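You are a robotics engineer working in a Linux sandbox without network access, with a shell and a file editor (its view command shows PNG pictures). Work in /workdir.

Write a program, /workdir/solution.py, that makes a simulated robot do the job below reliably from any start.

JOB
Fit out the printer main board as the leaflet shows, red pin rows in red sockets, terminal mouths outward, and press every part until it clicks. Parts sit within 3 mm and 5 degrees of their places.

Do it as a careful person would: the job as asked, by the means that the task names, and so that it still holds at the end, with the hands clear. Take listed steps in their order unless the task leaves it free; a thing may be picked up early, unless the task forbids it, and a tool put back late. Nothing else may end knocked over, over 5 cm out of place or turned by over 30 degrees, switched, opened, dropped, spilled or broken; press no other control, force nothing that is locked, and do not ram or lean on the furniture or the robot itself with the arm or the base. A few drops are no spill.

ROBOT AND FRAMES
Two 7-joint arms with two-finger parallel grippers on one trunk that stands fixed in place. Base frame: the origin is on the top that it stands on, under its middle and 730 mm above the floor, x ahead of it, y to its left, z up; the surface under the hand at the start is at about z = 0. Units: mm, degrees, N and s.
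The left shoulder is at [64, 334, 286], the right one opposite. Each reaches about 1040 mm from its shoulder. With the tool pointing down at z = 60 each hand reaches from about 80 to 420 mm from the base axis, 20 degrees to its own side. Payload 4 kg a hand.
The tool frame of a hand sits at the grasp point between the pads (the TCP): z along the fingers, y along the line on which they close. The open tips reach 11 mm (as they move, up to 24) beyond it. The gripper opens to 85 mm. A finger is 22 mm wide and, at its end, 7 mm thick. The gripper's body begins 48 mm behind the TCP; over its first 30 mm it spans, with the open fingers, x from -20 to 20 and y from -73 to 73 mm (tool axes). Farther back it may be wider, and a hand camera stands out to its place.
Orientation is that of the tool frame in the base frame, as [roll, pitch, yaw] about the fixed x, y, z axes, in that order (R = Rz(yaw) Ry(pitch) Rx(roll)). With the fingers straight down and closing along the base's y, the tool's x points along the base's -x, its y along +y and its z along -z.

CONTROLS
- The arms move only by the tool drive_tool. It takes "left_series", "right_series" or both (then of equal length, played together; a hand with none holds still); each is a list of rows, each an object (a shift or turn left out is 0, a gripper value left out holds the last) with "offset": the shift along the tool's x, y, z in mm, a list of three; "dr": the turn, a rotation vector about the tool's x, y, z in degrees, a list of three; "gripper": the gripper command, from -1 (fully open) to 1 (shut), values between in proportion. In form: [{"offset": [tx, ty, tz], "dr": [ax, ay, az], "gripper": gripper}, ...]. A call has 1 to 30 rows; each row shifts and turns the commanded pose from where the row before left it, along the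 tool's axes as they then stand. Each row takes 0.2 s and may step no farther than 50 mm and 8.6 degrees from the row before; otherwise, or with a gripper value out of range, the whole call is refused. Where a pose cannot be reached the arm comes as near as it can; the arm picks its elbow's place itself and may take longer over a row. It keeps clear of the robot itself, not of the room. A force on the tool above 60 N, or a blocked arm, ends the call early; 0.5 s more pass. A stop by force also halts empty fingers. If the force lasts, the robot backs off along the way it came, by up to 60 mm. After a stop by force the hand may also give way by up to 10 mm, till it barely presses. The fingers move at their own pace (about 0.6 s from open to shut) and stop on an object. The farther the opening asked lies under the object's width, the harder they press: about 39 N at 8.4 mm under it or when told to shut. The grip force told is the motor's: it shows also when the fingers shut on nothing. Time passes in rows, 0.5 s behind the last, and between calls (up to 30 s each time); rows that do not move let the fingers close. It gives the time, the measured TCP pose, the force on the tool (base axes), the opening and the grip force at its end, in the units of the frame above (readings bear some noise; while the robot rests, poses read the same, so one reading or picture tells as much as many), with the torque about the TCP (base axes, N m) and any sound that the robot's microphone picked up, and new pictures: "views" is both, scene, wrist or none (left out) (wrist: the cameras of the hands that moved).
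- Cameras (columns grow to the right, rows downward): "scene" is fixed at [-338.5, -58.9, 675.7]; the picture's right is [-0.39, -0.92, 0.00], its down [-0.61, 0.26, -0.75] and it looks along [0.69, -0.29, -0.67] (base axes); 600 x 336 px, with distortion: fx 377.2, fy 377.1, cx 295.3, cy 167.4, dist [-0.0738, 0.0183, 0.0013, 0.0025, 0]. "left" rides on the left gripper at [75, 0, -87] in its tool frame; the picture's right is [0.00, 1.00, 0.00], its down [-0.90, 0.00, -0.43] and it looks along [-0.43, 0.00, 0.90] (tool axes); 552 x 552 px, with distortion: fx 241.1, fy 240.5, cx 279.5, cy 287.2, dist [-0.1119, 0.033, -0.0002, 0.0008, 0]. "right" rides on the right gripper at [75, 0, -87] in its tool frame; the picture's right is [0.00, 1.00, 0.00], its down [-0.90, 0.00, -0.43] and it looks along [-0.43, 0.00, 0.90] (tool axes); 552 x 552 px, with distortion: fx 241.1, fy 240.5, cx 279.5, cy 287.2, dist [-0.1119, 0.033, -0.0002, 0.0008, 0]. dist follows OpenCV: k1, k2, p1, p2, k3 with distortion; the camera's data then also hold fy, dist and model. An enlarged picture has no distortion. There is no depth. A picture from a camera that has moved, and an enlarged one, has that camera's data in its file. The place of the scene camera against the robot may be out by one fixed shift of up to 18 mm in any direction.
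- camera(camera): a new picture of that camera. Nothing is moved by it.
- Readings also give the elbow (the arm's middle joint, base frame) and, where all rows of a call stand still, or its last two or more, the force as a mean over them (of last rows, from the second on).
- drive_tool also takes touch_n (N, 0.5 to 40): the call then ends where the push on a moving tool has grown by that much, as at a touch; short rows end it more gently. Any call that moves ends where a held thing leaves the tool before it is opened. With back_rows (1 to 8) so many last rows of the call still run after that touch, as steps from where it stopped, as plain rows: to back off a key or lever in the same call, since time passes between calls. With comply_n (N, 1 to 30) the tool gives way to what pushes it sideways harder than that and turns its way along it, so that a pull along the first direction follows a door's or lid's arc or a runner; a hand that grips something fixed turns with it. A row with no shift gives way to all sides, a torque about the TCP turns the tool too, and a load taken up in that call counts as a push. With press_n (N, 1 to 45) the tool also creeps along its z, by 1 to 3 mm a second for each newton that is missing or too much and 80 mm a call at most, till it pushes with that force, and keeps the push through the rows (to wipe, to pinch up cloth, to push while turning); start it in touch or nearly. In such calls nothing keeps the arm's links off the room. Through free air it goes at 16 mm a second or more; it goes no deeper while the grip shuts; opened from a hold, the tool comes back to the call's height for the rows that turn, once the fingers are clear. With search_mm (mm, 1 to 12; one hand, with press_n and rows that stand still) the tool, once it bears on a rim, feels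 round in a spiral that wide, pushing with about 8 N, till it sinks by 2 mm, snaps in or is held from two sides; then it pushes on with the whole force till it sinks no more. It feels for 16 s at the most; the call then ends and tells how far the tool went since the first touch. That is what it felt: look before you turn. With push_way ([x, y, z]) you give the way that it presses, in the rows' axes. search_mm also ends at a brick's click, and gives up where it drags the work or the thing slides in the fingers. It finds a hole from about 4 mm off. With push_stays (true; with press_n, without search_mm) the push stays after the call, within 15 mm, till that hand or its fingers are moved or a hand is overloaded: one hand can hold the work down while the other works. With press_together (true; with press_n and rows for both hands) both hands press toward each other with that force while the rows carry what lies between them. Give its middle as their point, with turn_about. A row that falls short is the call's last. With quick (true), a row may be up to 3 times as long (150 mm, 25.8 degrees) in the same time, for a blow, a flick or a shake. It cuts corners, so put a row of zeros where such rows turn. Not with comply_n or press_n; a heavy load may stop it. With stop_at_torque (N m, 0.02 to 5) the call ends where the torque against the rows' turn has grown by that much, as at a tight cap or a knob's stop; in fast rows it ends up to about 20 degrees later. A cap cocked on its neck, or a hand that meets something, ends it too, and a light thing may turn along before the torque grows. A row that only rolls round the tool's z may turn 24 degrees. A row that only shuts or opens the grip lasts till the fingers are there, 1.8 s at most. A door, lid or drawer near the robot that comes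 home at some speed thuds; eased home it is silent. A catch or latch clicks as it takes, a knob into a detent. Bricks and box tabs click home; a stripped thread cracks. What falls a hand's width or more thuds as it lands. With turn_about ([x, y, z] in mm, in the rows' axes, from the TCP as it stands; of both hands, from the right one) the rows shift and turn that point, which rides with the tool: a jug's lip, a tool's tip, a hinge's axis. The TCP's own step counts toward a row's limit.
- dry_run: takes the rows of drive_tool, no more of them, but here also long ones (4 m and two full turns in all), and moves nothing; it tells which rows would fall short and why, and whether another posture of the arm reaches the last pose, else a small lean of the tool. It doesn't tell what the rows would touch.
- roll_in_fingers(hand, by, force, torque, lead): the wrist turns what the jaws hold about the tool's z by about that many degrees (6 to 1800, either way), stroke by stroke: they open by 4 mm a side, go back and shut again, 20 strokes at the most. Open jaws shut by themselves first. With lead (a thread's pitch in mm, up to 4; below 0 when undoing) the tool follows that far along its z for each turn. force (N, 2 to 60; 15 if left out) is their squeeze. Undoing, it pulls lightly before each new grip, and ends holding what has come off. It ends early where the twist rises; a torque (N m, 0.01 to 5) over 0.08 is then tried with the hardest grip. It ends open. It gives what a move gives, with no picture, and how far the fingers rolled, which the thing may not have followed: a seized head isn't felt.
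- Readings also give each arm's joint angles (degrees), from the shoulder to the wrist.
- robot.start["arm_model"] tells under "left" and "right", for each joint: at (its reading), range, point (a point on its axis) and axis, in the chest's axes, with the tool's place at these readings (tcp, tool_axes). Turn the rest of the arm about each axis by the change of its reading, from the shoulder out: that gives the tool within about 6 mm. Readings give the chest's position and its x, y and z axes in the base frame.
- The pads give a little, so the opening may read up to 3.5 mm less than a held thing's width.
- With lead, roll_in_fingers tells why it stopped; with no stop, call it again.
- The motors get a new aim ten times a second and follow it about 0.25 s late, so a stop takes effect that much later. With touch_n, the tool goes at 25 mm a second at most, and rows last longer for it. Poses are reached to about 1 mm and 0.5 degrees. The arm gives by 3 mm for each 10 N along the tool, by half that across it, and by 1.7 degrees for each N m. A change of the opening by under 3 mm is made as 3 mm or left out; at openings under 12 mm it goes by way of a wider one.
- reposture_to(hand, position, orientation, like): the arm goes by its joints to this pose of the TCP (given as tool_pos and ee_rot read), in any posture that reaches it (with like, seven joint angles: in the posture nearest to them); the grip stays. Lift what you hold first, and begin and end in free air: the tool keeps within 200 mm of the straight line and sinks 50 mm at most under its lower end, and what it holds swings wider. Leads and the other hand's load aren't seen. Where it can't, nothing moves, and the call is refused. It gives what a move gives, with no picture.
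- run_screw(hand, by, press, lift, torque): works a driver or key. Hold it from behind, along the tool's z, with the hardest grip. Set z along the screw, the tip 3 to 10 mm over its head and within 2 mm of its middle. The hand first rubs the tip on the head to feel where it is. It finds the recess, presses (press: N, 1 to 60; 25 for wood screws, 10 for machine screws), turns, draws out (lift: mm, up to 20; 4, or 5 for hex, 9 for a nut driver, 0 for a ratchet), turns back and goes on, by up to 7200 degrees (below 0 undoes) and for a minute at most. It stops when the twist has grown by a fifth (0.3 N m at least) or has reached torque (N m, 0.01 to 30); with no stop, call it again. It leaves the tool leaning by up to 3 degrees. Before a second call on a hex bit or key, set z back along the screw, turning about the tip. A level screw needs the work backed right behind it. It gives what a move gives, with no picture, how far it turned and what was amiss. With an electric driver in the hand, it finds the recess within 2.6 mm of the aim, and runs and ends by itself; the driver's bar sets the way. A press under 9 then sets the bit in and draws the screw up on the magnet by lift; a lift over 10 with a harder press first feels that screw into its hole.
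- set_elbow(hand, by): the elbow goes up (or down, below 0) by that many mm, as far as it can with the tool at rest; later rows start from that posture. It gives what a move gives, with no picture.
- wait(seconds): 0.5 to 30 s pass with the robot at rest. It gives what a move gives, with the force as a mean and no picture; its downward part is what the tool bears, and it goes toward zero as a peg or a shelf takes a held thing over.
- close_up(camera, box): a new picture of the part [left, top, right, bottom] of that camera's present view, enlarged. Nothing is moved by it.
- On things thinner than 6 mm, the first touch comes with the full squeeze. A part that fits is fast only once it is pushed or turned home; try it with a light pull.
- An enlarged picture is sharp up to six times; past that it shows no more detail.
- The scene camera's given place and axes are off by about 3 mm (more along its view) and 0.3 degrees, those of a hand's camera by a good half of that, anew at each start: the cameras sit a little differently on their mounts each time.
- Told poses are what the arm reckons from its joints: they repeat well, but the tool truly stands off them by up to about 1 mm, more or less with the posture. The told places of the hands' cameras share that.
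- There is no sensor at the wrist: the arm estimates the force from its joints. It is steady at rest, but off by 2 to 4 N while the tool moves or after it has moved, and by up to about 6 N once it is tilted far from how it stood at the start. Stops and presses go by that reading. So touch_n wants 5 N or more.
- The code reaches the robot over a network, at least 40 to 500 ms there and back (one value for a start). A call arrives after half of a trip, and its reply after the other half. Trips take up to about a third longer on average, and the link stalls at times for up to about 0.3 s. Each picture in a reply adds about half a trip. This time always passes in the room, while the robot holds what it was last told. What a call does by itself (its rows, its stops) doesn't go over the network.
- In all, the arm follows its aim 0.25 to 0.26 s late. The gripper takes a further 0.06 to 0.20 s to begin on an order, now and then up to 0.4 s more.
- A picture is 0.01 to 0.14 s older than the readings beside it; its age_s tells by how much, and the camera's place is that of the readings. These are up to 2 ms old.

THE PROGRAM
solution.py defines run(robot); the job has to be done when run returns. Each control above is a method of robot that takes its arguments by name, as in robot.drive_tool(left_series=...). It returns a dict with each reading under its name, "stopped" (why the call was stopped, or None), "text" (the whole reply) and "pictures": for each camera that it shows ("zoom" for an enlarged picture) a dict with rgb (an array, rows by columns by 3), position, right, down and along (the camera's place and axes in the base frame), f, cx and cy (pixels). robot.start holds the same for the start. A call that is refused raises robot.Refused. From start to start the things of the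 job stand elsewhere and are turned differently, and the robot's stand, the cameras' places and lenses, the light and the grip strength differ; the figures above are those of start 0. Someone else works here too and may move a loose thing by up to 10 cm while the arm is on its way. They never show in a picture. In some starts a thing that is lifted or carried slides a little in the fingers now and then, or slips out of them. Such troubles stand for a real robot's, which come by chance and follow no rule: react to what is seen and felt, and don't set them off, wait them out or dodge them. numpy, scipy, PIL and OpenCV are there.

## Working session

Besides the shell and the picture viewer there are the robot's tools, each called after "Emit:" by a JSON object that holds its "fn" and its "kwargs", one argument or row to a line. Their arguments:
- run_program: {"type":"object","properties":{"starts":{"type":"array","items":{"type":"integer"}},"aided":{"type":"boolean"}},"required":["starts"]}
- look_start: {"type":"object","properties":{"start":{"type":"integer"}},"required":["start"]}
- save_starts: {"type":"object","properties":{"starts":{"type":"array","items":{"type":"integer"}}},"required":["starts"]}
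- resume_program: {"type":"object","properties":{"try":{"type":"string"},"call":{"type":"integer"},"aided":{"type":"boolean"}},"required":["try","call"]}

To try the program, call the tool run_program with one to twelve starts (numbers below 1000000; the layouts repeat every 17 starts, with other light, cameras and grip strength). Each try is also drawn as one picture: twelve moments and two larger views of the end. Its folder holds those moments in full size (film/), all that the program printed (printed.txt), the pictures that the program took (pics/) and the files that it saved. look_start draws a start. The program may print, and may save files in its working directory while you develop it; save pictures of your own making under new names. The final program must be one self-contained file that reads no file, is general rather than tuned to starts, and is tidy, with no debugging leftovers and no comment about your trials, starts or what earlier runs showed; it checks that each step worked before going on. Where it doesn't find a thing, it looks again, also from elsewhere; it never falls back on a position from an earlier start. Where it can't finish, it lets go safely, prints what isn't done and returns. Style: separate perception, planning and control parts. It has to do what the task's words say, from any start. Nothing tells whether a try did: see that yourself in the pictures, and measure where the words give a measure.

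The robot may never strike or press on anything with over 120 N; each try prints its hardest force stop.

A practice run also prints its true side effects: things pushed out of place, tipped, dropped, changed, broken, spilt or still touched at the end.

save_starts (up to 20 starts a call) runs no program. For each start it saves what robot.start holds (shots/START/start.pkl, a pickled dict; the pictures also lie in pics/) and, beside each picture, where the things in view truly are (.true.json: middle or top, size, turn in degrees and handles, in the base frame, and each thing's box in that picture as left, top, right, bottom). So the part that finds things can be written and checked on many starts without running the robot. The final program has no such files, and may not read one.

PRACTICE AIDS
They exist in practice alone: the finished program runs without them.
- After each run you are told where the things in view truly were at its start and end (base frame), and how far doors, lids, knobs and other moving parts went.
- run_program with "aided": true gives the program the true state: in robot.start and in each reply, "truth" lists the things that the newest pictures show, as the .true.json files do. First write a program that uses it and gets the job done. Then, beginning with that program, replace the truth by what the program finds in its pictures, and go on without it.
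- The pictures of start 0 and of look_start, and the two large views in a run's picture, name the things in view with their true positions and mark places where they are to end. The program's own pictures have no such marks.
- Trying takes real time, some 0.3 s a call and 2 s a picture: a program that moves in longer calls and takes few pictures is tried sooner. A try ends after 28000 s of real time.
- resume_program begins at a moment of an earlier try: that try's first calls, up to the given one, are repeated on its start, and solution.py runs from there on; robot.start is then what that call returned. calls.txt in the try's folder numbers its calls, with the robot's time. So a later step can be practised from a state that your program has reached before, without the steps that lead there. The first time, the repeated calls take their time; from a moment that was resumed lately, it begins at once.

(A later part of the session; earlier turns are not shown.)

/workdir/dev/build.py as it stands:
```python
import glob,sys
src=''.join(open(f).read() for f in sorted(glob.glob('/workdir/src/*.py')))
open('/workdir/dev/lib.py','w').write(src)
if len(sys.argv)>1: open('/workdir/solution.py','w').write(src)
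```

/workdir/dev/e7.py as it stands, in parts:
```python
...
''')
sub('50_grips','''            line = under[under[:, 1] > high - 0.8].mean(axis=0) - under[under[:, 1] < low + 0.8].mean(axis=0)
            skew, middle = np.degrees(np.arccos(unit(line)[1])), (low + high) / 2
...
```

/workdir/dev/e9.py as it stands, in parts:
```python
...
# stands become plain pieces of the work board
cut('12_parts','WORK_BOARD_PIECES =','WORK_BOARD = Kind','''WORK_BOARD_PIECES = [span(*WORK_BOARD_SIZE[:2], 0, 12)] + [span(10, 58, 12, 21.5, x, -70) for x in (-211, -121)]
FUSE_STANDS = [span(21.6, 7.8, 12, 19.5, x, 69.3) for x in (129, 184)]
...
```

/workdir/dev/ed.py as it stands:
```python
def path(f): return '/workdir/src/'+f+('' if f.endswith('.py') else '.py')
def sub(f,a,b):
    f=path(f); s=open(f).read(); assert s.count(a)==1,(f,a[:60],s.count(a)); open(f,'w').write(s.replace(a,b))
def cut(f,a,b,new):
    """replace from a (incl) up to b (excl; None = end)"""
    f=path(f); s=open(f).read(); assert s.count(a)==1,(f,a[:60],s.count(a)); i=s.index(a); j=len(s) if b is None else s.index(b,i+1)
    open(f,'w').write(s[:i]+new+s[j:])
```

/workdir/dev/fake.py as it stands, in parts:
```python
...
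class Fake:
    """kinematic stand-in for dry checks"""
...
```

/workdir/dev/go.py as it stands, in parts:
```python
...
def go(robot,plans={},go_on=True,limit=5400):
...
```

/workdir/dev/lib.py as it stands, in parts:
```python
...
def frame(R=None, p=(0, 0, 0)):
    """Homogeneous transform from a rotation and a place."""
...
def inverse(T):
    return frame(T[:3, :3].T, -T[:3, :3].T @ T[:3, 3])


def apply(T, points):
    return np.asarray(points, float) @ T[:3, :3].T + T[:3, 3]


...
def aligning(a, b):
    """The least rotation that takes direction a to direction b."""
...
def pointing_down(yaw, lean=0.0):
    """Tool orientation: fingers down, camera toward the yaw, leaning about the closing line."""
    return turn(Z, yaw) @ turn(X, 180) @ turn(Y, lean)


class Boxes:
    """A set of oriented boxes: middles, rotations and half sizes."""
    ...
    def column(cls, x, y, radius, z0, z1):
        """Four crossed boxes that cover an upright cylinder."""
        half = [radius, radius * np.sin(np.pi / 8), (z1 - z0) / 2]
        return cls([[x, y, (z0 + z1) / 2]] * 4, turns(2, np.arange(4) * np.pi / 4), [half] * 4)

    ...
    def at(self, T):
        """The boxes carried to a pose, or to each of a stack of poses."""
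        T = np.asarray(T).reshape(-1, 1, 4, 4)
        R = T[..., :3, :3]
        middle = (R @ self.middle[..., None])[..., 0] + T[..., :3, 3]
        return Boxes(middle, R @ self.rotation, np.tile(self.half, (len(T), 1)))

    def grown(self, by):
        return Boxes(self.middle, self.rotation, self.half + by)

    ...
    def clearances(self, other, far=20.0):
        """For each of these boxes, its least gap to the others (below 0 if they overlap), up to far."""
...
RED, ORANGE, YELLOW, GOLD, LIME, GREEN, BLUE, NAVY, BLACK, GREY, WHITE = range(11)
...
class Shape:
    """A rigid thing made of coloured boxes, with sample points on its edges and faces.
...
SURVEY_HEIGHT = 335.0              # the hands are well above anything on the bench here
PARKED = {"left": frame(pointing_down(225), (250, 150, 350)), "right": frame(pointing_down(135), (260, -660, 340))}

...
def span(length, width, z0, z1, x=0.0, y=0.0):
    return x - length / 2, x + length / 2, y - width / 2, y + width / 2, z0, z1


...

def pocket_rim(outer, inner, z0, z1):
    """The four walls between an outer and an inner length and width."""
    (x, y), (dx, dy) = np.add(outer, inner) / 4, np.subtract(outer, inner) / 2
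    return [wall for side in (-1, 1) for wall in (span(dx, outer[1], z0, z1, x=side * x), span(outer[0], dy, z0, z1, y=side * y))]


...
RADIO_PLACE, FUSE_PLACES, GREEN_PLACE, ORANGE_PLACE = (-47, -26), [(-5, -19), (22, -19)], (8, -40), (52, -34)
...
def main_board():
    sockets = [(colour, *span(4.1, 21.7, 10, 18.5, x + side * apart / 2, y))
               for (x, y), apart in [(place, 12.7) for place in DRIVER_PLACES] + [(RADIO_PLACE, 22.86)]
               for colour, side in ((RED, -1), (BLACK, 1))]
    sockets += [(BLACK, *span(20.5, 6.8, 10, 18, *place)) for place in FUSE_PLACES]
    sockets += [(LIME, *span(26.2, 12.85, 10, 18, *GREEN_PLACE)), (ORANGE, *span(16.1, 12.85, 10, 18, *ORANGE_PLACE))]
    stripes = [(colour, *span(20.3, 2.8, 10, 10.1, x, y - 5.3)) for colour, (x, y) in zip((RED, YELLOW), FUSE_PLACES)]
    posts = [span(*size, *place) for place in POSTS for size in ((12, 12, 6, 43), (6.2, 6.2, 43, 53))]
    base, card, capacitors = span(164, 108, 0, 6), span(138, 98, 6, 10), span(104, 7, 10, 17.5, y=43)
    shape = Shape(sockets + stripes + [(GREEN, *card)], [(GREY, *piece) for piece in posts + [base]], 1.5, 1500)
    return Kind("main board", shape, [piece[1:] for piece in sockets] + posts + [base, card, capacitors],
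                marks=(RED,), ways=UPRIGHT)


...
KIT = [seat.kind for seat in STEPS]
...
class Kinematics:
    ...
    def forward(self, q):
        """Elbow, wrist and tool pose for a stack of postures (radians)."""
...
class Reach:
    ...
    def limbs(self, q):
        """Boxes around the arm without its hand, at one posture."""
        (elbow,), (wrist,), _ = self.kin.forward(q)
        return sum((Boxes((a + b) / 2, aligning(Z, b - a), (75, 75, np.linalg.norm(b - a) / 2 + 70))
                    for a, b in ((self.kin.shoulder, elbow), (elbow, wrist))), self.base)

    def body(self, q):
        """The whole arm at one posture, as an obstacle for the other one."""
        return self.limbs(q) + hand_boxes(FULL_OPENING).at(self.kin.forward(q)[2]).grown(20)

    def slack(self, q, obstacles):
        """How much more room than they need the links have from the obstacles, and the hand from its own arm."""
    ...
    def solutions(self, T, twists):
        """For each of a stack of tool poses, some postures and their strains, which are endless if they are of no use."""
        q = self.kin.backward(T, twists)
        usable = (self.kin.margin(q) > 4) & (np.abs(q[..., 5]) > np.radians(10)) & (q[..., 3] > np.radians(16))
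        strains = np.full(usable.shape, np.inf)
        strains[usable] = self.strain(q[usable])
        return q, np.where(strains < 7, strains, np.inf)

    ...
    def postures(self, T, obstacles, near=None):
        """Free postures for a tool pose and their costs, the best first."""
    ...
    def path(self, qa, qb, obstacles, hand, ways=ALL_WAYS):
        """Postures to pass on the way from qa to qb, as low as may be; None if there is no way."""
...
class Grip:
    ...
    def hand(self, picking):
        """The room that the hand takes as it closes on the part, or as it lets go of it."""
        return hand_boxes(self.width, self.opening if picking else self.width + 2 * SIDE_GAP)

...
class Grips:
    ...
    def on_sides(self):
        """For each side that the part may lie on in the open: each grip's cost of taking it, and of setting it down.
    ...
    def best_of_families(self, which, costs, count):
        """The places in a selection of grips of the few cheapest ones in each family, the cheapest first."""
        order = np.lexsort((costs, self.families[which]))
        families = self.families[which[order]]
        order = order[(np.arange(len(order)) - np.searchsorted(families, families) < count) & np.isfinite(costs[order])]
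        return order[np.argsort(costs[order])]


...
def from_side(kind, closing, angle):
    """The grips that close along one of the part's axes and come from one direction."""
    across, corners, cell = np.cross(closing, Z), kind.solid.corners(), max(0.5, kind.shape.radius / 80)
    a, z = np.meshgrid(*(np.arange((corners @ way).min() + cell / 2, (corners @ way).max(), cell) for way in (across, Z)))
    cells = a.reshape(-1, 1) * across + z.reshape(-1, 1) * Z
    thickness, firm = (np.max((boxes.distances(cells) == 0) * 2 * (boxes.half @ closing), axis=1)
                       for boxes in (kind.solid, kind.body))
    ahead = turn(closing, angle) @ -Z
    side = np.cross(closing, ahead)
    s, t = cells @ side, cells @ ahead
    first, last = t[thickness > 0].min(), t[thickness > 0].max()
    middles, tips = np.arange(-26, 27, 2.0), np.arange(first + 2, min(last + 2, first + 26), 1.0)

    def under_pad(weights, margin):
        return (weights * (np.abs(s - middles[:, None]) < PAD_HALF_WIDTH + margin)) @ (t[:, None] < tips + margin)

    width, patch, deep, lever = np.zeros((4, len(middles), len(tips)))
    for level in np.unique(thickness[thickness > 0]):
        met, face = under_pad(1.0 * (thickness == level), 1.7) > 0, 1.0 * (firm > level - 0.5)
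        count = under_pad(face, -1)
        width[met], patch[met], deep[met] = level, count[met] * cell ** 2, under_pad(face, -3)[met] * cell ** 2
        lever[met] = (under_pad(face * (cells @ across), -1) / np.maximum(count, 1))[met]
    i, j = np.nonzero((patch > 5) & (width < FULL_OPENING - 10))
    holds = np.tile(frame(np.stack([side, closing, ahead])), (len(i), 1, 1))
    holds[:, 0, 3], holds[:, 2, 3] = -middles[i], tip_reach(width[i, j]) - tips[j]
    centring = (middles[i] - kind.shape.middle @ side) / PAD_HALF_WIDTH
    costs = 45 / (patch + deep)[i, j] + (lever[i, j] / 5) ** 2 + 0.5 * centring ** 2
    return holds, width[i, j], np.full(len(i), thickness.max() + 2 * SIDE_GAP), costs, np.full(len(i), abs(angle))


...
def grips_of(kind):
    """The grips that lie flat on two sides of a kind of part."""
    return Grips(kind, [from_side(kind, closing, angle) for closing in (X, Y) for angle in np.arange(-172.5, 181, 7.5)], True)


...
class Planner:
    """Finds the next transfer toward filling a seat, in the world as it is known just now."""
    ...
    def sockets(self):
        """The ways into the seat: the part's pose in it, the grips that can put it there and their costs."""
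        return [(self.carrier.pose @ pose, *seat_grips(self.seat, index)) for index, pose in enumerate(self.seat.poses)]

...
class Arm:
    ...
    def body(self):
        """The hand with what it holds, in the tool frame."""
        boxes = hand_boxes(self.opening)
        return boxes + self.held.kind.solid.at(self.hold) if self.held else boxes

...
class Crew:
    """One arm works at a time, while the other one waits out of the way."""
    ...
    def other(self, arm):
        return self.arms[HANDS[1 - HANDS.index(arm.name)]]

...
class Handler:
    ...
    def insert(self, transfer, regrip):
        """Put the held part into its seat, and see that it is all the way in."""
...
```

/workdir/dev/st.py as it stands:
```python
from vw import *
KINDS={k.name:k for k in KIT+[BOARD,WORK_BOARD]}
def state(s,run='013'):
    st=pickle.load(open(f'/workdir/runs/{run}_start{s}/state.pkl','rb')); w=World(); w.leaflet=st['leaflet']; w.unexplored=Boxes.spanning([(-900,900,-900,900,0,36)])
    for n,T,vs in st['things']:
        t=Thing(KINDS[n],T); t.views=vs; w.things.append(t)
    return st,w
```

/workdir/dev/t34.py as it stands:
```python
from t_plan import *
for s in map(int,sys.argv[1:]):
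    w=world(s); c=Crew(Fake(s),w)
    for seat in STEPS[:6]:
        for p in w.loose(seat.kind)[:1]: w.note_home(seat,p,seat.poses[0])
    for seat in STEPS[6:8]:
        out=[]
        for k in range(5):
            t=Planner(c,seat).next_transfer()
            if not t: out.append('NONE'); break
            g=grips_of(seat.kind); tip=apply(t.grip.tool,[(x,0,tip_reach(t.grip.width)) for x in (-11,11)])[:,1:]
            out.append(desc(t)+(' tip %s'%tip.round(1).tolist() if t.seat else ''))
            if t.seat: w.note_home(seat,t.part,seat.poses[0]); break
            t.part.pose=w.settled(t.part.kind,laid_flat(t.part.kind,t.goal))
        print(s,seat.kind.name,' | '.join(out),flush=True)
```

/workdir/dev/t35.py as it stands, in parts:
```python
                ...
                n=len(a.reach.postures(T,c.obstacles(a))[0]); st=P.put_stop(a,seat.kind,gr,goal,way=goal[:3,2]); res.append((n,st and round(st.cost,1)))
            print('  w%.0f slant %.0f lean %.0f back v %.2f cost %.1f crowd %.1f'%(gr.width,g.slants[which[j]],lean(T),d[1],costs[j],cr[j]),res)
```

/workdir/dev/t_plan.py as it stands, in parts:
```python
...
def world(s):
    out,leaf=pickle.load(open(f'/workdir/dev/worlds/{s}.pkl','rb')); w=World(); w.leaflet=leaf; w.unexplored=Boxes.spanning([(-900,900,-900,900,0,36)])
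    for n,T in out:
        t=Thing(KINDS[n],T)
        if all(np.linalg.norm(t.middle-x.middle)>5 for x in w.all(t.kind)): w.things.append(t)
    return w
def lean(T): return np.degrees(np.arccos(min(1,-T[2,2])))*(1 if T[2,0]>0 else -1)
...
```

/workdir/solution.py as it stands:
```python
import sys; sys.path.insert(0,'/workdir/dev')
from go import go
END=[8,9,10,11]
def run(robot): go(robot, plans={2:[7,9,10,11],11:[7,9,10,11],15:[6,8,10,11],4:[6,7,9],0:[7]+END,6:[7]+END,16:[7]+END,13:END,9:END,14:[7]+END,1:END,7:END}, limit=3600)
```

```bash
cd /workdir/dev && export OMP_NUM_THREADS=1 && python3 - <<'E'
from ed import *
sub('12_parts','''def pocket_rim(outer, inner, z0, z1):
    """The four walls between an outer and an inner length and width."""
    (x, y), (dx, dy) = np.add(outer, inner) / 4, np.subtract(outer, inner) / 2
    return [wall for side in (-1, 1) for wall in (span(dx, outer[1], z0, z1, x=side * x), span(outer[0], dy, z0, z1, y=side * y))]
''','''def pocket_rim(outer, inner, z0, z1, x=0.0, y=0.0):
    """The four walls between an outer and an inner length and width."""
    (a, b), (da, db) = np.add(outer, inner) / 4, np.subtract(outer, inner) / 2
    return [wall for side in (-1, 1)
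            for wall in (span(da, outer[1], z0, z1, x + side * a, y), span(outer[0], db, z0, z1, x, y + side * b))]
''')
sub('12_parts','''    sockets += [(LIME, *span(26.2, 12.85, 10, 18, *GREEN_PLACE)), (ORANGE, *span(16.1, 12.85, 10, 18, *ORANGE_PLACE))]
''','''    headers = [(LIME, *span(26.2, 12.85, 10, 18, *GREEN_PLACE)), (ORANGE, *span(16.1, 12.85, 10, 18, *ORANGE_PLACE))]
    walls = pocket_rim((26.2, 12.85), (23, 9.7), 10, 18, *GREEN_PLACE) + [headers[1][1:]]
''')
sub('12_parts','Shape(sockets + stripes','Shape(sockets + headers + stripes')
sub('12_parts','for piece in sockets] + posts','for piece in sockets] + walls + posts')
E
cd .. && python3 dev/build.py; cd dev; sed -i "s/    print('  w%.0f slant %.0f lean %.0f back v %.2f cost %.1f crowd %.1f'%(gr.width,g.slants\[which\[j\]\],lean(T),d\[1\],costs\[j\],cr\[j\]),res)/    print('  w%.0f slant %.0f lean %.0f back v %.2f cost %.1f own %.1f crowd %.1f'%(gr.width,g.slants[which[j]],lean(T),d[1],costs[j],g.costs[which[j]],cr[j]),apply(gr.tool,[(x,0,tip_reach(gr.width)) for x in (-11,11)])[:,1:].round(1).tolist(),res)/" t35.py; python3 t35.py 16; python3 - <<'E'
from ed import *
sub('50_grips','middles, tips = np.arange(-26, 27, 2.0),','middles, tips = np.arange(-26, 27, 1.0 if kind.shape.radius < 14 else 2.0),')
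E
cd .. && python3 dev/build.py; cd dev;  python3 t35.py 16; python3 -c "
from lib import *
print([(k.name,round(k.shape.radius,1)) for k in set(KIT)])"
```

```text
16 board [ 442. -150.    7.] 179.0 leaflet [160. 147. -22.] [604. 351. 271.]
  w19 slant 22 lean -15 back v 0.26 cost 15.5 own 8.2 crowd 0.7 [[1.0, 15.9], [-19.3, 7.5]] [(63, np.float64(0.1)), (0, None)]
  w19 slant 22 lean -30 back v -0.50 cost 15.0 own 8.2 crowd 0.7 [[1.0, 15.9], [-19.3, 7.5]] [(0, None), (0, None)]
  w19 slant 30 lean -37 back v -0.61 cost 15.1 own 8.5 crowd 0.7 [[1.0, 16.2], [-18.0, 5.2]] [(0, None), (0, None)]
  w19 slant 38 lean -45 back v -0.70 cost 16.2 own 8.1 crowd 0.8 [[1.2, 16.6], [-16.3, 3.2]] [(0, None), (0, None)]
  w19 slant 45 lean 52 back v -0.79 cost 18.0 own 7.4 crowd inf [[-14.2, 1.5], [1.4, 17.0]] [(0, None), (49, np.float64(0.7))]
  w19 slant 45 lean -52 back v -0.79 cost 18.0 own 7.4 crowd inf [[1.4, 17.0], [-14.2, 1.5]] [(0, None), (49, np.float64(0.7))]
16 board [ 442. -150.    7.] 179.0 leaflet [160. 147. -22.] [604. 351. 271.]
  w19 slant 22 lean -15 back v 0.26 cost 15.5 own 8.2 crowd 0.7 [[1.0, 15.9], [-19.3, 7.5]] [(63, np.float64(0.1)), (0, None)]
  w19 slant 30 lean -37 back v -0.61 cost 14.7 own 7.9 crowd 0.7 [[1.2, 14.0], [-17.9, 3.0]] [(0, None), (0, None)]
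  w19 slant 22 lean -30 back v -0.50 cost 14.8 own 7.9 crowd 0.7 [[0.8, 13.7], [-19.5, 5.2]] [(0, None), (0, None)]
  w19 slant 38 lean -45 back v -0.70 cost 16.2 own 8.1 crowd 0.8 [[1.2, 16.6], [-16.3, 3.2]] [(0, None), (0, None)]
  w19 slant 45 lean 52 back v -0.79 cost 18.0 own 7.4 crowd inf [[-14.2, 1.5], [1.4, 17.0]] [(0, None), (49, np.float64(0.7))]
  w19 slant 45 lean -52 back v -0.79 cost 18.0 own 7.4 crowd inf [[1.4, 17.0], [-14.2, 1.5]] [(0, None), (49, np.float64(0.7))]
  w19 slant 52 lean 60 back v -0.86 cost 22.1 own 8.7 crowd inf [[-11.9, 1.6], [1.5, 19.0]] [(0, None), (49, np.float64(0.4))]
  w19 slant 52 lean -60 back v -0.86 cost 22.1 own 8.7 crowd inf [[1.5, 19.0], [-11.9, 1.6]] [(0, None), (49, np.float64(0.4))]
[('orange terminal', 13.7), ('green terminal', 16.9), ('stepper driver', 15.8), ('radio module', 21.5), ('red fuse', 13.6), ('fan bridge', 85.5), ('yellow fuse', 13.6), ('fan', 29.0)]
```

```bash
cd /workdir/dev && export OMP_NUM_THREADS=1 && python3 - <<'E'
from ed import *
sub('50_grips','np.arange(-26, 27, 1.0 if kind.shape.radius < 14 else 2.0),','np.arange(-26, 27, 2.0),')
E
cd .. && python3 dev/build.py; cd dev; (timeout 550 python3 t34.py 11 13 2 > a.txt &  timeout 550 python3 t34.py 16 0 4 > b.txt; wait); cat a.txt b.txt; cat ../solution.py
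```

```text
11 red fuse t87 l DRAG 12mm 0deg w0 s91 -18>-18 [311 -46] c66.0 | t87 l DRAG 12mm 0deg w0 s91 -18>-18 [316 -35] c66.0 | t87 l DRAG 12mm 0deg w0 s91 -18>-18 [311 -46] c66.0 | t87 l DRAG 12mm 0deg w0 s91 -18>-18 [316 -35] c66.0 | t87 l DRAG 12mm 0deg w0 s91 -18>-18 [311 -46] c66.0
11 yellow fuse t87 l DRAG 25mm 0deg w0 s84 -18>-18 [ 423 -153] c66.2 | t87 l DRAG 3mm 20deg w0 s75 -32>-32 [ 419 -154] c67.0 | t87 l DRAG 3mm 20deg w0 s60 -32>-32 [ 415 -154] c66.9 | t87 l DRAG 12mm 0deg w0 s73 -18>-18 [ 420 -143] c65.7 | t87 l DRAG 12mm 0deg w0 s73 -18>-18 [ 415 -154] c65.7
13 red fuse t87 l w19 s90 -3>3 [389 -38] c27.4 | t87 l w19 s38 49>-31 board c15.8 tip [[-1.8, 15.7], [15.6, 2.3]]
13 yellow fuse t87 l w19 s82 4>-2 [390  22] c26.6 | t87 r w19 s30 57>-23 board c14.7 tip [[-2.1, 14.4], [17.0, 3.4]]
2 red fuse t87 r w19 s82 -4>2 [556   8] c25.4 | t87 r w19 s30 57>-30 board c13.5 tip [[2.0, 14.5], [-17.0, 3.5]]
2 yellow fuse t87 l DRAG 25mm 0deg w0 s93 -18>-18 [ 431 -150] c68.1 | t87 r w19 s30 57>-30 board c14.3 tip [[-2.1, 14.4], [17.0, 3.4]]
16 red fuse t87 r w19 s82 4>-2 [590  -1] c27.0 | t87 l w19 s23 64>-15 board c16.8 tip [[1.0, 15.9], [-19.3, 7.5]]
16 yellow fuse t87 l w19 s82 4>-2 [410  59] c26.8 | t87 l w19 s23 64>-15 board c17.4 tip [[-1.0, 15.9], [19.3, 7.4]]
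0 red fuse t87 l w19 s38 49>-38 board c15.9 tip [[-1.8, 15.7], [15.6, 2.3]]
0 yellow fuse t87 l w19 s82 4>-2 [228  77] c26.0 | t87 r w19 s23 64>-23 board c14.4 tip [[-1.8, 14.0], [18.6, 5.6]]
4 red fuse t87 r DRAG 45mm 0deg w0 s87 -0>-0 [494 124] c66.0 | t87 r w19 s82 4>-2 [543   5] c25.5 | t87 r w19 s23 64>-23 board c12.8 tip [[-1.8, 14.0], [18.6, 5.6]]
4 yellow fuse t87 r w19 s30 57>-30 board c14.2 tip [[-2.1, 14.4], [17.0, 3.4]]
import sys; sys.path.insert(0,'/workdir/dev')
from go import go
END=[8,9,10,11]
def run(robot): go(robot, plans={2:[7,9,10,11],11:[7,9,10,11],15:[6,8,10,11],4:[6,7,9],0:[7]+END,6:[7]+END,16:[7]+END,13:END,9:END,14:[7]+END,1:END,7:END}, limit=3600)
```

```bash
cd /workdir/dev && export OMP_NUM_THREADS=1 && python3 t35.py 11; cat top.py | head -40
```

```text
11 board [335.  60.  12.] 177.0 leaflet [175. 153. -22.] [619. 356. 271.]
  w19 slant 22 lean -22 back v 0.38 cost 15.5 own 8.2 crowd inf [[1.0, 15.9], [-19.3, 7.5]] [(42, None), (39, None)]
  w19 slant 22 lean -23 back v -0.38 cost 15.0 own 8.2 crowd 0.7 [[1.0, 15.9], [-19.3, 7.5]] [(0, None), (0, None)]
  w19 slant 30 lean -30 back v -0.50 cost 15.1 own 8.5 crowd 0.9 [[1.0, 16.2], [-18.0, 5.2]] [(0, None), (0, None)]
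  w19 slant 38 lean -38 back v -0.61 cost 16.2 own 8.1 crowd inf [[1.2, 16.6], [-16.3, 3.2]] [(0, None), (0, None)]
  w19 slant 45 lean 45 back v -0.71 cost 18.0 own 7.4 crowd inf [[-14.2, 1.5], [1.4, 17.0]] [(0, None), (0, None)]
  w19 slant 45 lean -45 back v -0.71 cost 18.0 own 7.4 crowd inf [[1.4, 17.0], [-14.2, 1.5]] [(0, None), (0, None)]
from t_plan import *
def top(w,centre,r=110,size=500,extra=None):
    im=np.full((size,size,3),235,np.uint8); k=size/2/r
    def px(p): q=apply(inverse(BENCH),p); return np.stack([(q[...,0]-centre[0])*k+size/2,size/2-(q[...,1]-centre[1])*k],-1)
    def draw(B,col,fill=True):
        for i in range(len(B)):
            h=cv2.convexHull(px(B[i:i+1].corners()).astype(np.float32)).astype(np.int32)
            cv2.fillPoly(im,[h],col) if fill else cv2.polylines(im,[h],True,col,1)
    draw(w.the(WORK_BOARD).solid[:1],(200,200,200)); draw(w.the(WORK_BOARD).solid[1:],(120,120,120)); draw(w.leaflet[:1],(255,200,200),False)
    low=w.leaflet[:1].corners(); low=low[low[:,2]<60]; cv2.polylines(im,[cv2.convexHull(px(low).astype(np.float32)).astype(np.int32)],True,(255,0,0),1)
    C={RED:(0,0,220),YELLOW:(0,210,230),LIME:(60,200,60),GREEN:(40,100,20),ORANGE:(0,120,255),BLUE:(255,100,0),NAVY:(120,30,0),BLACK:(20,20,20),GREY:(130,130,130),WHITE:(255,255,255),GOLD:(0,170,200)}
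    for t in w.things:
        if t.kind is WORK_BOARD: continue
        B=t.kind.shape.boxes.at(t.pose)
        for i in np.argsort([B[i:i+1].corners()[:,2].max() for i in range(len(B))]): draw(B[i:i+1],C[t.kind.shape.colours[i]])
    if extra is not None: draw(extra,(200,0,200),False)
    for g in range(-300,900,50):
        cv2.putText(im,str(g),(int((g-centre[0])*k+size/2),size-4),0,0.4,(0,0,0)); cv2.putText(im,str(g),(2,int(size/2-(g-centre[1])*k)),0,0.4,(0,0,0))
    return im
if __name__=='__main__':
    ims=[]
    for s,kind,i in ((2,YELLOW_FUSE,0),(11,YELLOW_FUSE,0),(11,RED_FUSE,0),(15,RED_FUSE,0),(9,DRIVER,None),(4,RED_FUSE,0)):
        w=world(s); p=w.all(kind)[i] if i is not None else max(w.all(kind),key=lambda t:apply(inverse(BENCH),t.middle)[1])
        im=top(w,apply(inverse(BENCH),p.middle),90,460); cv2.putText(im,'%s %s z%.0f'%(s,kind.name,p.middle[2]),(40,16),0,0.6,(0,0,0),2); ims.append(im)
    cv2.imwrite('/workdir/dev/o.png',np.vstack([np.hstack(ims[:3]),np.hstack(ims[3:])]))
```

```bash
cd /workdir/dev && export OMP_NUM_THREADS=1 && cat > t36.py <<'E'
from t_plan import *
np.set_printoptions(precision=0,suppress=True,linewidth=170)
s=11
w=world(s); c=Crew(Fake(s),w); seat=STEPS[6]; P=Planner(c,seat); g=grips_of(seat.kind); taking=g.on_sides[0][0]
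a,o=P.arms
for goal,which,costs in P.sockets():
    costs=costs+g.costs[which]+taking[which]
    for i in g.best_of_families(which,costs,1)[:2]:
        gr=g[which[i]]; T=goal@gr.tool
        q,st=a.reach.solutions(T,TWISTS); q=q[np.isfinite(st)]
        print('lean',lean(T),'back',(inverse(BENCH)[:3,:3]@-T[:3,2])[1],len(q))
        for name,B in (('room',w.room),('leaf',w.leaflet),('obase',o.reach.base),('olimbs',o.reach.limbs(c.parked['right'])),('obody',o.reach.body(c.parked['right']))):
            print('   ',name,a.reach.slack(q,B).max().round(),'hand',gr.hand(False).at(T).clearances(B,100).min().round(1))
        e,wr,_=a.reach.kin.forward(q[:1]); print(apply(inverse(BENCH),wr))
e,wr,T=o.reach.kin.forward(c.parked['right']); print(apply(inverse(BENCH),np.vstack([o.reach.kin.shoulder,e,wr,T[0,:3,3]])))
E
python3 t36.py
```

```text
lean -22.49999999999957 back 0.38230242612583754 66
    room 107.0 hand 30.9
    leaf 51.0 hand -16.3
    obase 264.0 hand 100.0
    olimbs 227.0 hand 100.0
    obody 227.0 hand 100.0
[[347. 215. 344.]]
lean -22.50000000000047 back -0.38230242612585197 62
    room 105.0 hand 30.9
    leaf 262.0 hand 82.7
    obase 7.0 hand 41.6
    olimbs -25.0 hand 20.9
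    obody -25.0 hand 20.9
[[335. -58. 344.]]
lean -30.000000000000462 back -0.4995021913584224 58
    room 106.0 hand 28.6
    leaf 263.0 hand 82.8
    obase -27.0 hand 16.0
    olimbs -48.0 hand 3.3
    obody -48.0 hand 3.3
[[333. -97. 323.]]
[[ 276. -191.  286.]
 [ 371. -145.  693.]
 [ 651. -283.  650.]
 [ 651. -283.  340.]]
```

```bash
cd /workdir && cat src/05_boxes.py | sed -n 1,90p; grep -n "limbs" src/*.py
```

```text
class Boxes:
    """A set of oriented boxes: middles, rotations and half sizes."""

    def __init__(self, middle=(), rotation=(), half=()):
        self.middle = np.asarray(middle, float).reshape(-1, 3)
        self.rotation = np.asarray(rotation, float).reshape(-1, 3, 3)
        self.half = np.asarray(half, float).reshape(-1, 3)

    @classmethod
    def spanning(cls, spans):
        """From rows of (x0, x1, y0, y1, z0, z1)."""
        s = np.sort(np.asarray(spans, float).reshape(-1, 3, 2), axis=2)
        return cls(s.mean(axis=2), np.tile(np.eye(3), (len(s), 1, 1)), (s[:, :, 1] - s[:, :, 0]) / 2)

    @classmethod
    def column(cls, x, y, radius, z0, z1):
        """Four crossed boxes that cover an upright cylinder."""
        half = [radius, radius * np.sin(np.pi / 8), (z1 - z0) / 2]
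        return cls([[x, y, (z0 + z1) / 2]] * 4, turns(2, np.arange(4) * np.pi / 4), [half] * 4)

    def __len__(self):
        return len(self.middle)

    def __add__(self, other):
        return Boxes(np.vstack([self.middle, other.middle]), np.vstack([self.rotation, other.rotation]),
                     np.vstack([self.half, other.half]))

    def __getitem__(self, which):
        return Boxes(self.middle[which], self.rotation[which], self.half[which])

    def at(self, T):
        """The boxes carried to a pose, or to each of a stack of poses."""
        T = np.asarray(T).reshape(-1, 1, 4, 4)
        R = T[..., :3, :3]
        middle = (R @ self.middle[..., None])[..., 0] + T[..., :3, 3]
        return Boxes(middle, R @ self.rotation, np.tile(self.half, (len(T), 1)))

    def grown(self, by):
        return Boxes(self.middle, self.rotation, self.half + by)

    def corners(self):
        signs = np.array(list(itertools.product((-1, 1), repeat=3)))
        local = signs[None] * self.half[:, None]
        return (local @ self.rotation.transpose(0, 2, 1) + self.middle[:, None]).reshape(-1, 3)

    def distances(self, points):
        """Distance of each point to each box (zero inside)."""
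        points = np.reshape(points, (-1, 3))
        local = (points[None] - self.middle[:, None]) @ self.rotation
        return np.linalg.norm(np.maximum(np.abs(local) - self.half[:, None], 0), axis=2).T

    def clearances(self, other, far=20.0):
        """For each of these boxes, its least gap to the others (below 0 if they overlap), up to far."""
        result = np.full(len(self), float(far))
        if not len(other) or not len(self):
            return result
        reach = np.linalg.norm(self.half, axis=1)
        i, j = np.nonzero(other.distances(self.middle) < reach[:, None] + far)
        if not len(i):
            return result
        back = self.rotation[i].transpose(0, 2, 1)
        R = back @ other.rotation[j]
        t = (back @ (other.middle[j] - self.middle[i])[..., None])[..., 0]
        a, b, size = self.half[i], other.half[j], np.abs(R)
        gap = np.maximum((np.abs(t) - a - (size @ b[..., None])[..., 0]).max(axis=1),
                         (np.abs(t[:, None] @ R) - a[:, None] @ size - b[:, None])[:, 0].max(axis=1))
        n, p = [1, 2, 0], [2, 0, 1]
        cross = (np.abs(t[:, p, None] * R[:, n] - t[:, n, None] * R[:, p])
                 - a[:, n, None] * size[:, p] - a[:, p, None] * size[:, n]
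                 - b[:, None, n] * size[:, :, p] - b[:, None, p] * size[:, :, n])
        length = np.sqrt(np.maximum(1 - R ** 2, 0))
        cross = np.where(length > 0.02, cross / np.maximum(length, 0.02), -np.inf)
        np.minimum.at(result, i, np.maximum(gap, cross.max(axis=(1, 2))))
        return result

    def entries(self, origin, directions):
        """Where rays origin + t * direction enter each box: t (inf if they miss), rays by boxes."""
        start = ((origin - self.middle)[:, None] @ self.rotation)
        way = directions[None] @ self.rotation
        with np.errstate(divide="ignore", invalid="ignore"):
            step = 1 / np.where(np.abs(way) < 1e-9, 1e-9, way)
        centre, spread = -start * step, np.abs(step) * self.half[:, None]
        near, far = centre - spread, centre + spread
        near = np.maximum(np.maximum(near[..., 0], near[..., 1]), near[..., 2])
        far = np.minimum(np.minimum(far[..., 0], far[..., 1]), far[..., 2])
        return np.where((near < far) & (near > 0), near, np.inf).T


src/45_motion.py:36:    def limbs(self, q):
src/45_motion.py:44:        return self.limbs(q) + hand_boxes(FULL_OPENING).at(self.kin.forward(q)[2]).grown(20)
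src/65_crew.py:56:        view.arms = view.fingers + arm.reach.limbs(arm.posture) + other.reach.body(other.posture)
```

```bash
cd /workdir/dev && export OMP_NUM_THREADS=1 && python3 - <<'E'
from ed import *
sub('45_motion','''        return sum((Boxes((a + b) / 2, aligning(Z, b - a), (75, 75, np.linalg.norm(b - a) / 2 + 70))
                    for a, b in ((self.kin.shoulder, elbow), (elbow, wrist))), self.base)
''','''        return sum((Boxes.column(0, 0, radius, -55, np.linalg.norm(b - a) + 70).at(frame(aligning(Z, b - a), a))
                    for a, b, radius in ((self.kin.shoulder, elbow, 56), (elbow, wrist, 75))), self.base)
''')
sub('65_crew','view.arms = view.fingers + arm.reach.limbs(arm.posture) + other.reach.body(other.posture)','view.arms = view.fingers + (arm.reach.limbs(arm.posture) + other.reach.body(other.posture)).grown(10)')
E
cd .. && python3 dev/build.py; cd dev; python3 t36.py | grep -v "room\|leaf"; timeout 500 python3 t34.py 11
```

```text
lean -22.49999999999957 back 0.38230242612583754 66
    obase 264.0 hand 100.0
    olimbs 264.0 hand 100.0
    obody 264.0 hand 100.0
[[347. 215. 344.]]
lean -22.50000000000047 back -0.38230242612585197 62
    obase 7.0 hand 41.6
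    olimbs 4.0 hand 41.6
    obody 4.0 hand 41.6
[[335. -58. 344.]]
lean -30.000000000000462 back -0.4995021913584224 58
    obase -27.0 hand 16.0
    olimbs -28.0 hand 16.0
    obody -28.0 hand 16.0
[[333. -97. 323.]]
[[ 276. -191.  286.]
 [ 371. -145.  693.]
 [ 651. -283.  650.]
 [ 651. -283.  340.]]
11 red fuse t87 l ROUGH tl0 w20 s87 -0>-0 [174  14] c35.8 | t87 l ROUGH tl-0 w20 s87 0>0 [353 -34] c36.2 | t87 l ROUGH tl-0 w20 s87 0>0 [173  26] c35.7 | t87 l ROUGH tl-0 w20 s87 0>0 [352 -40] c36.1 | t87 l ROUGH tl0 w20 s87 -0>-0 [174  14] c35.7
11 yellow fuse t87 l DRAG 25mm 0deg w0 s84 -18>-18 [ 423 -153] c66.2 | t87 l DRAG 3mm 20deg w0 s75 -32>-32 [ 419 -154] c67.0 | t87 l DRAG 3mm 20deg w0 s60 -32>-32 [ 415 -154] c66.9 | t87 l DRAG 12mm 0deg w0 s73 -18>-18 [ 420 -143] c65.7 | t87 l DRAG 12mm 0deg w0 s73 -18>-18 [ 415 -154] c65.7
```

```bash
cd /workdir/dev && export OMP_NUM_THREADS=1 && cat > t37.py <<'E'
from t_plan import *
np.set_printoptions(precision=0,suppress=True,linewidth=170)
w=world(11); c=Crew(Fake(11),w); o=c.arms['right']
for p in ((260,-660,340),(200,-680,340),(150,-700,340)):
  for yaw in (90,105,120,135,150,180,225):
    q,cost=o.reach.postures(frame(pointing_down(yaw),p),w.room)
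    e,wr,T=o.reach.kin.forward(q[0]); print(p,yaw,apply(inverse(BENCH),np.vstack([e,wr]))[:,:2].round().tolist(),np.degrees(q[0]),cost[0].round(2))
E
python3 t37.py
```

```text
(260, -660, 340) 90 [[349.0, -210.0], [651.0, -283.0]] [-51.  10.  10.  89.  -2.  81. 151.] 0.0
(260, -660, 340) 105 [[339.0, -271.0], [651.0, -283.0]] [-90.  14. -40.  88.   9.  81. 155.] 0.28
(260, -660, 340) 120 [[399.0, -96.0], [651.0, -283.0]] [  -3.   22.   80.   90.  -21.   86. -156.] 0.89
(260, -660, 340) 135 [[371.0, -145.0], [651.0, -283.0]] [ -13.   15.   60.   90.  -13.   83. -151.] 0.21
(260, -660, 340) 150 [[349.0, -210.0], [651.0, -283.0]] [ -51.   10.   10.   89.   -2.   81. -149.] 0.0
(260, -660, 340) 180 [[349.0, -210.0], [651.0, -283.0]] [ -51.   10.   10.   89.   -2.   81. -119.] 0.0
(260, -660, 340) 225 [[349.0, -210.0], [651.0, -283.0]] [-51.  10.  10.  89.  -2.  81. -74.] 0.0
(200, -680, 340) 90 [[322.0, -259.0], [622.0, -339.0]] [-93.  11. -30.  90.   6.  81. 152.] 0.11
(200, -680, 340) 105 [[311.0, -312.0], [622.0, -339.0]] [-113.   17.  -60.   89.   15.   82.  157.] 0.7
(200, -680, 340) 120 [[379.0, -144.0], [622.0, -339.0]] [ -15.   16.   70.   92.  -15.   83. -154.] 0.38
(200, -680, 340) 135 [[345.0, -201.0], [622.0, -339.0]] [ -44.    9.   30.   91.   -5.   81. -151.] 0.02
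(200, -680, 340) 150 [[336.0, -219.0], [622.0, -339.0]] [ -60.    9.   10.   91.   -2.   81. -140.] 0.0
(200, -680, 340) 180 [[336.0, -219.0], [622.0, -339.0]] [ -60.    9.   10.   91.   -2.   81. -110.] 0.0
(200, -680, 340) 225 [[336.0, -219.0], [622.0, -339.0]] [-60.   9.  10.  91.  -2.  81. -65.] 0.0
(150, -700, 340) 90 [[303.0, -299.0], [601.0, -389.0]] [-115.   15.  -50.   88.   12.   82.  154.] 0.36
(150, -700, 340) 105 [[414.0, -138.0], [601.0, -389.0]] [ -19.   21.   80.   91.  -20.   85. -154.] 0.73
(150, -700, 340) 120 [[362.0, -190.0], [601.0, -389.0]] [ -36.   12.   50.   91.   -9.   82. -153.] 0.13
(150, -700, 340) 135 [[335.0, -229.0], [601.0, -389.0]] [ -68.   10.   10.   90.   -2.   81. -147.] 0.0
(150, -700, 340) 150 [[335.0, -229.0], [601.0, -389.0]] [ -68.   10.   10.   90.   -2.   81. -132.] 0.0
(150, -700, 340) 180 [[335.0, -229.0], [601.0, -389.0]] [ -68.   10.   10.   90.   -2.   81. -102.] 0.0
(150, -700, 340) 225 [[335.0, -229.0], [601.0, -389.0]] [-68.  10.  10.  90.  -2.  81. -57.] 0.0
```

```bash
cd /workdir/dev && export OMP_NUM_THREADS=1 && python3 - <<'E'
from ed import *
sub('10_robot','frame(pointing_down(135), (260, -660, 340))','frame(pointing_down(170), (230, -670, 340))')
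E
cd .. && python3 dev/build.py; cd dev; python3 t36.py | grep -v "room\|leaf" | head -12; python3 t35.py 11
```

```text
lean -22.49999999999957 back 0.38230242612583754 66
    obase 264.0 hand 100.0
    olimbs 264.0 hand 100.0
    obody 264.0 hand 100.0
[[347. 215. 344.]]
lean -22.50000000000047 back -0.38230242612585197 62
    obase 7.0 hand 41.6
    olimbs 7.0 hand 41.6
    obody 7.0 hand 41.6
[[335. -58. 344.]]
lean -30.000000000000462 back -0.4995021913584224 58
    obase -27.0 hand 16.0
11 board [335.  60.  12.] 177.0 leaflet [175. 153. -22.] [619. 356. 271.]
  w19 slant 22 lean -22 back v 0.38 cost 15.5 own 8.2 crowd inf [[1.0, 15.9], [-19.3, 7.5]] [(42, None), (39, None)]
  w19 slant 22 lean -23 back v -0.38 cost 15.0 own 8.2 crowd 0.7 [[1.0, 15.9], [-19.3, 7.5]] [(42, np.float64(0.0)), (0, None)]
  w19 slant 30 lean -30 back v -0.50 cost 15.1 own 8.5 crowd 0.9 [[1.0, 16.2], [-18.0, 5.2]] [(0, None), (0, None)]
  w19 slant 38 lean -38 back v -0.61 cost 16.2 own 8.1 crowd inf [[1.2, 16.6], [-16.3, 3.2]] [(0, None), (0, None)]
  w19 slant 45 lean 45 back v -0.71 cost 18.0 own 7.4 crowd inf [[-14.2, 1.5], [1.4, 17.0]] [(0, None), (0, None)]
  w19 slant 45 lean -45 back v -0.71 cost 18.0 own 7.4 crowd inf [[1.4, 17.0], [-14.2, 1.5]] [(0, None), (0, None)]
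```

```bash
cd /workdir/dev && export OMP_NUM_THREADS=1 && timeout 500 python3 t34.py 11; cat > ../solution.py <<'E'
import sys; sys.path.insert(0,'/workdir/dev')
from go import go
def run(robot): go(robot, plans={s:[6,7] for s in range(17)}, limit=3600)
E
```

```text
11 red fuse t87 l w19 s82 -4>2 [225  -7] c28.5 | t87 l w19 s23 64>-23 board c16.8 tip [[-1.0, 15.9], [19.3, 7.4]]
11 yellow fuse t87 l DRAG 25mm 0deg w0 s84 -18>-18 [ 423 -153] c66.2 | t87 r w19 s120 -33>-27 [530 -83] c31.7 | t87 l w19 s23 64>-23 board c16.7 tip [[1.0, 15.9], [-19.3, 7.5]]
```

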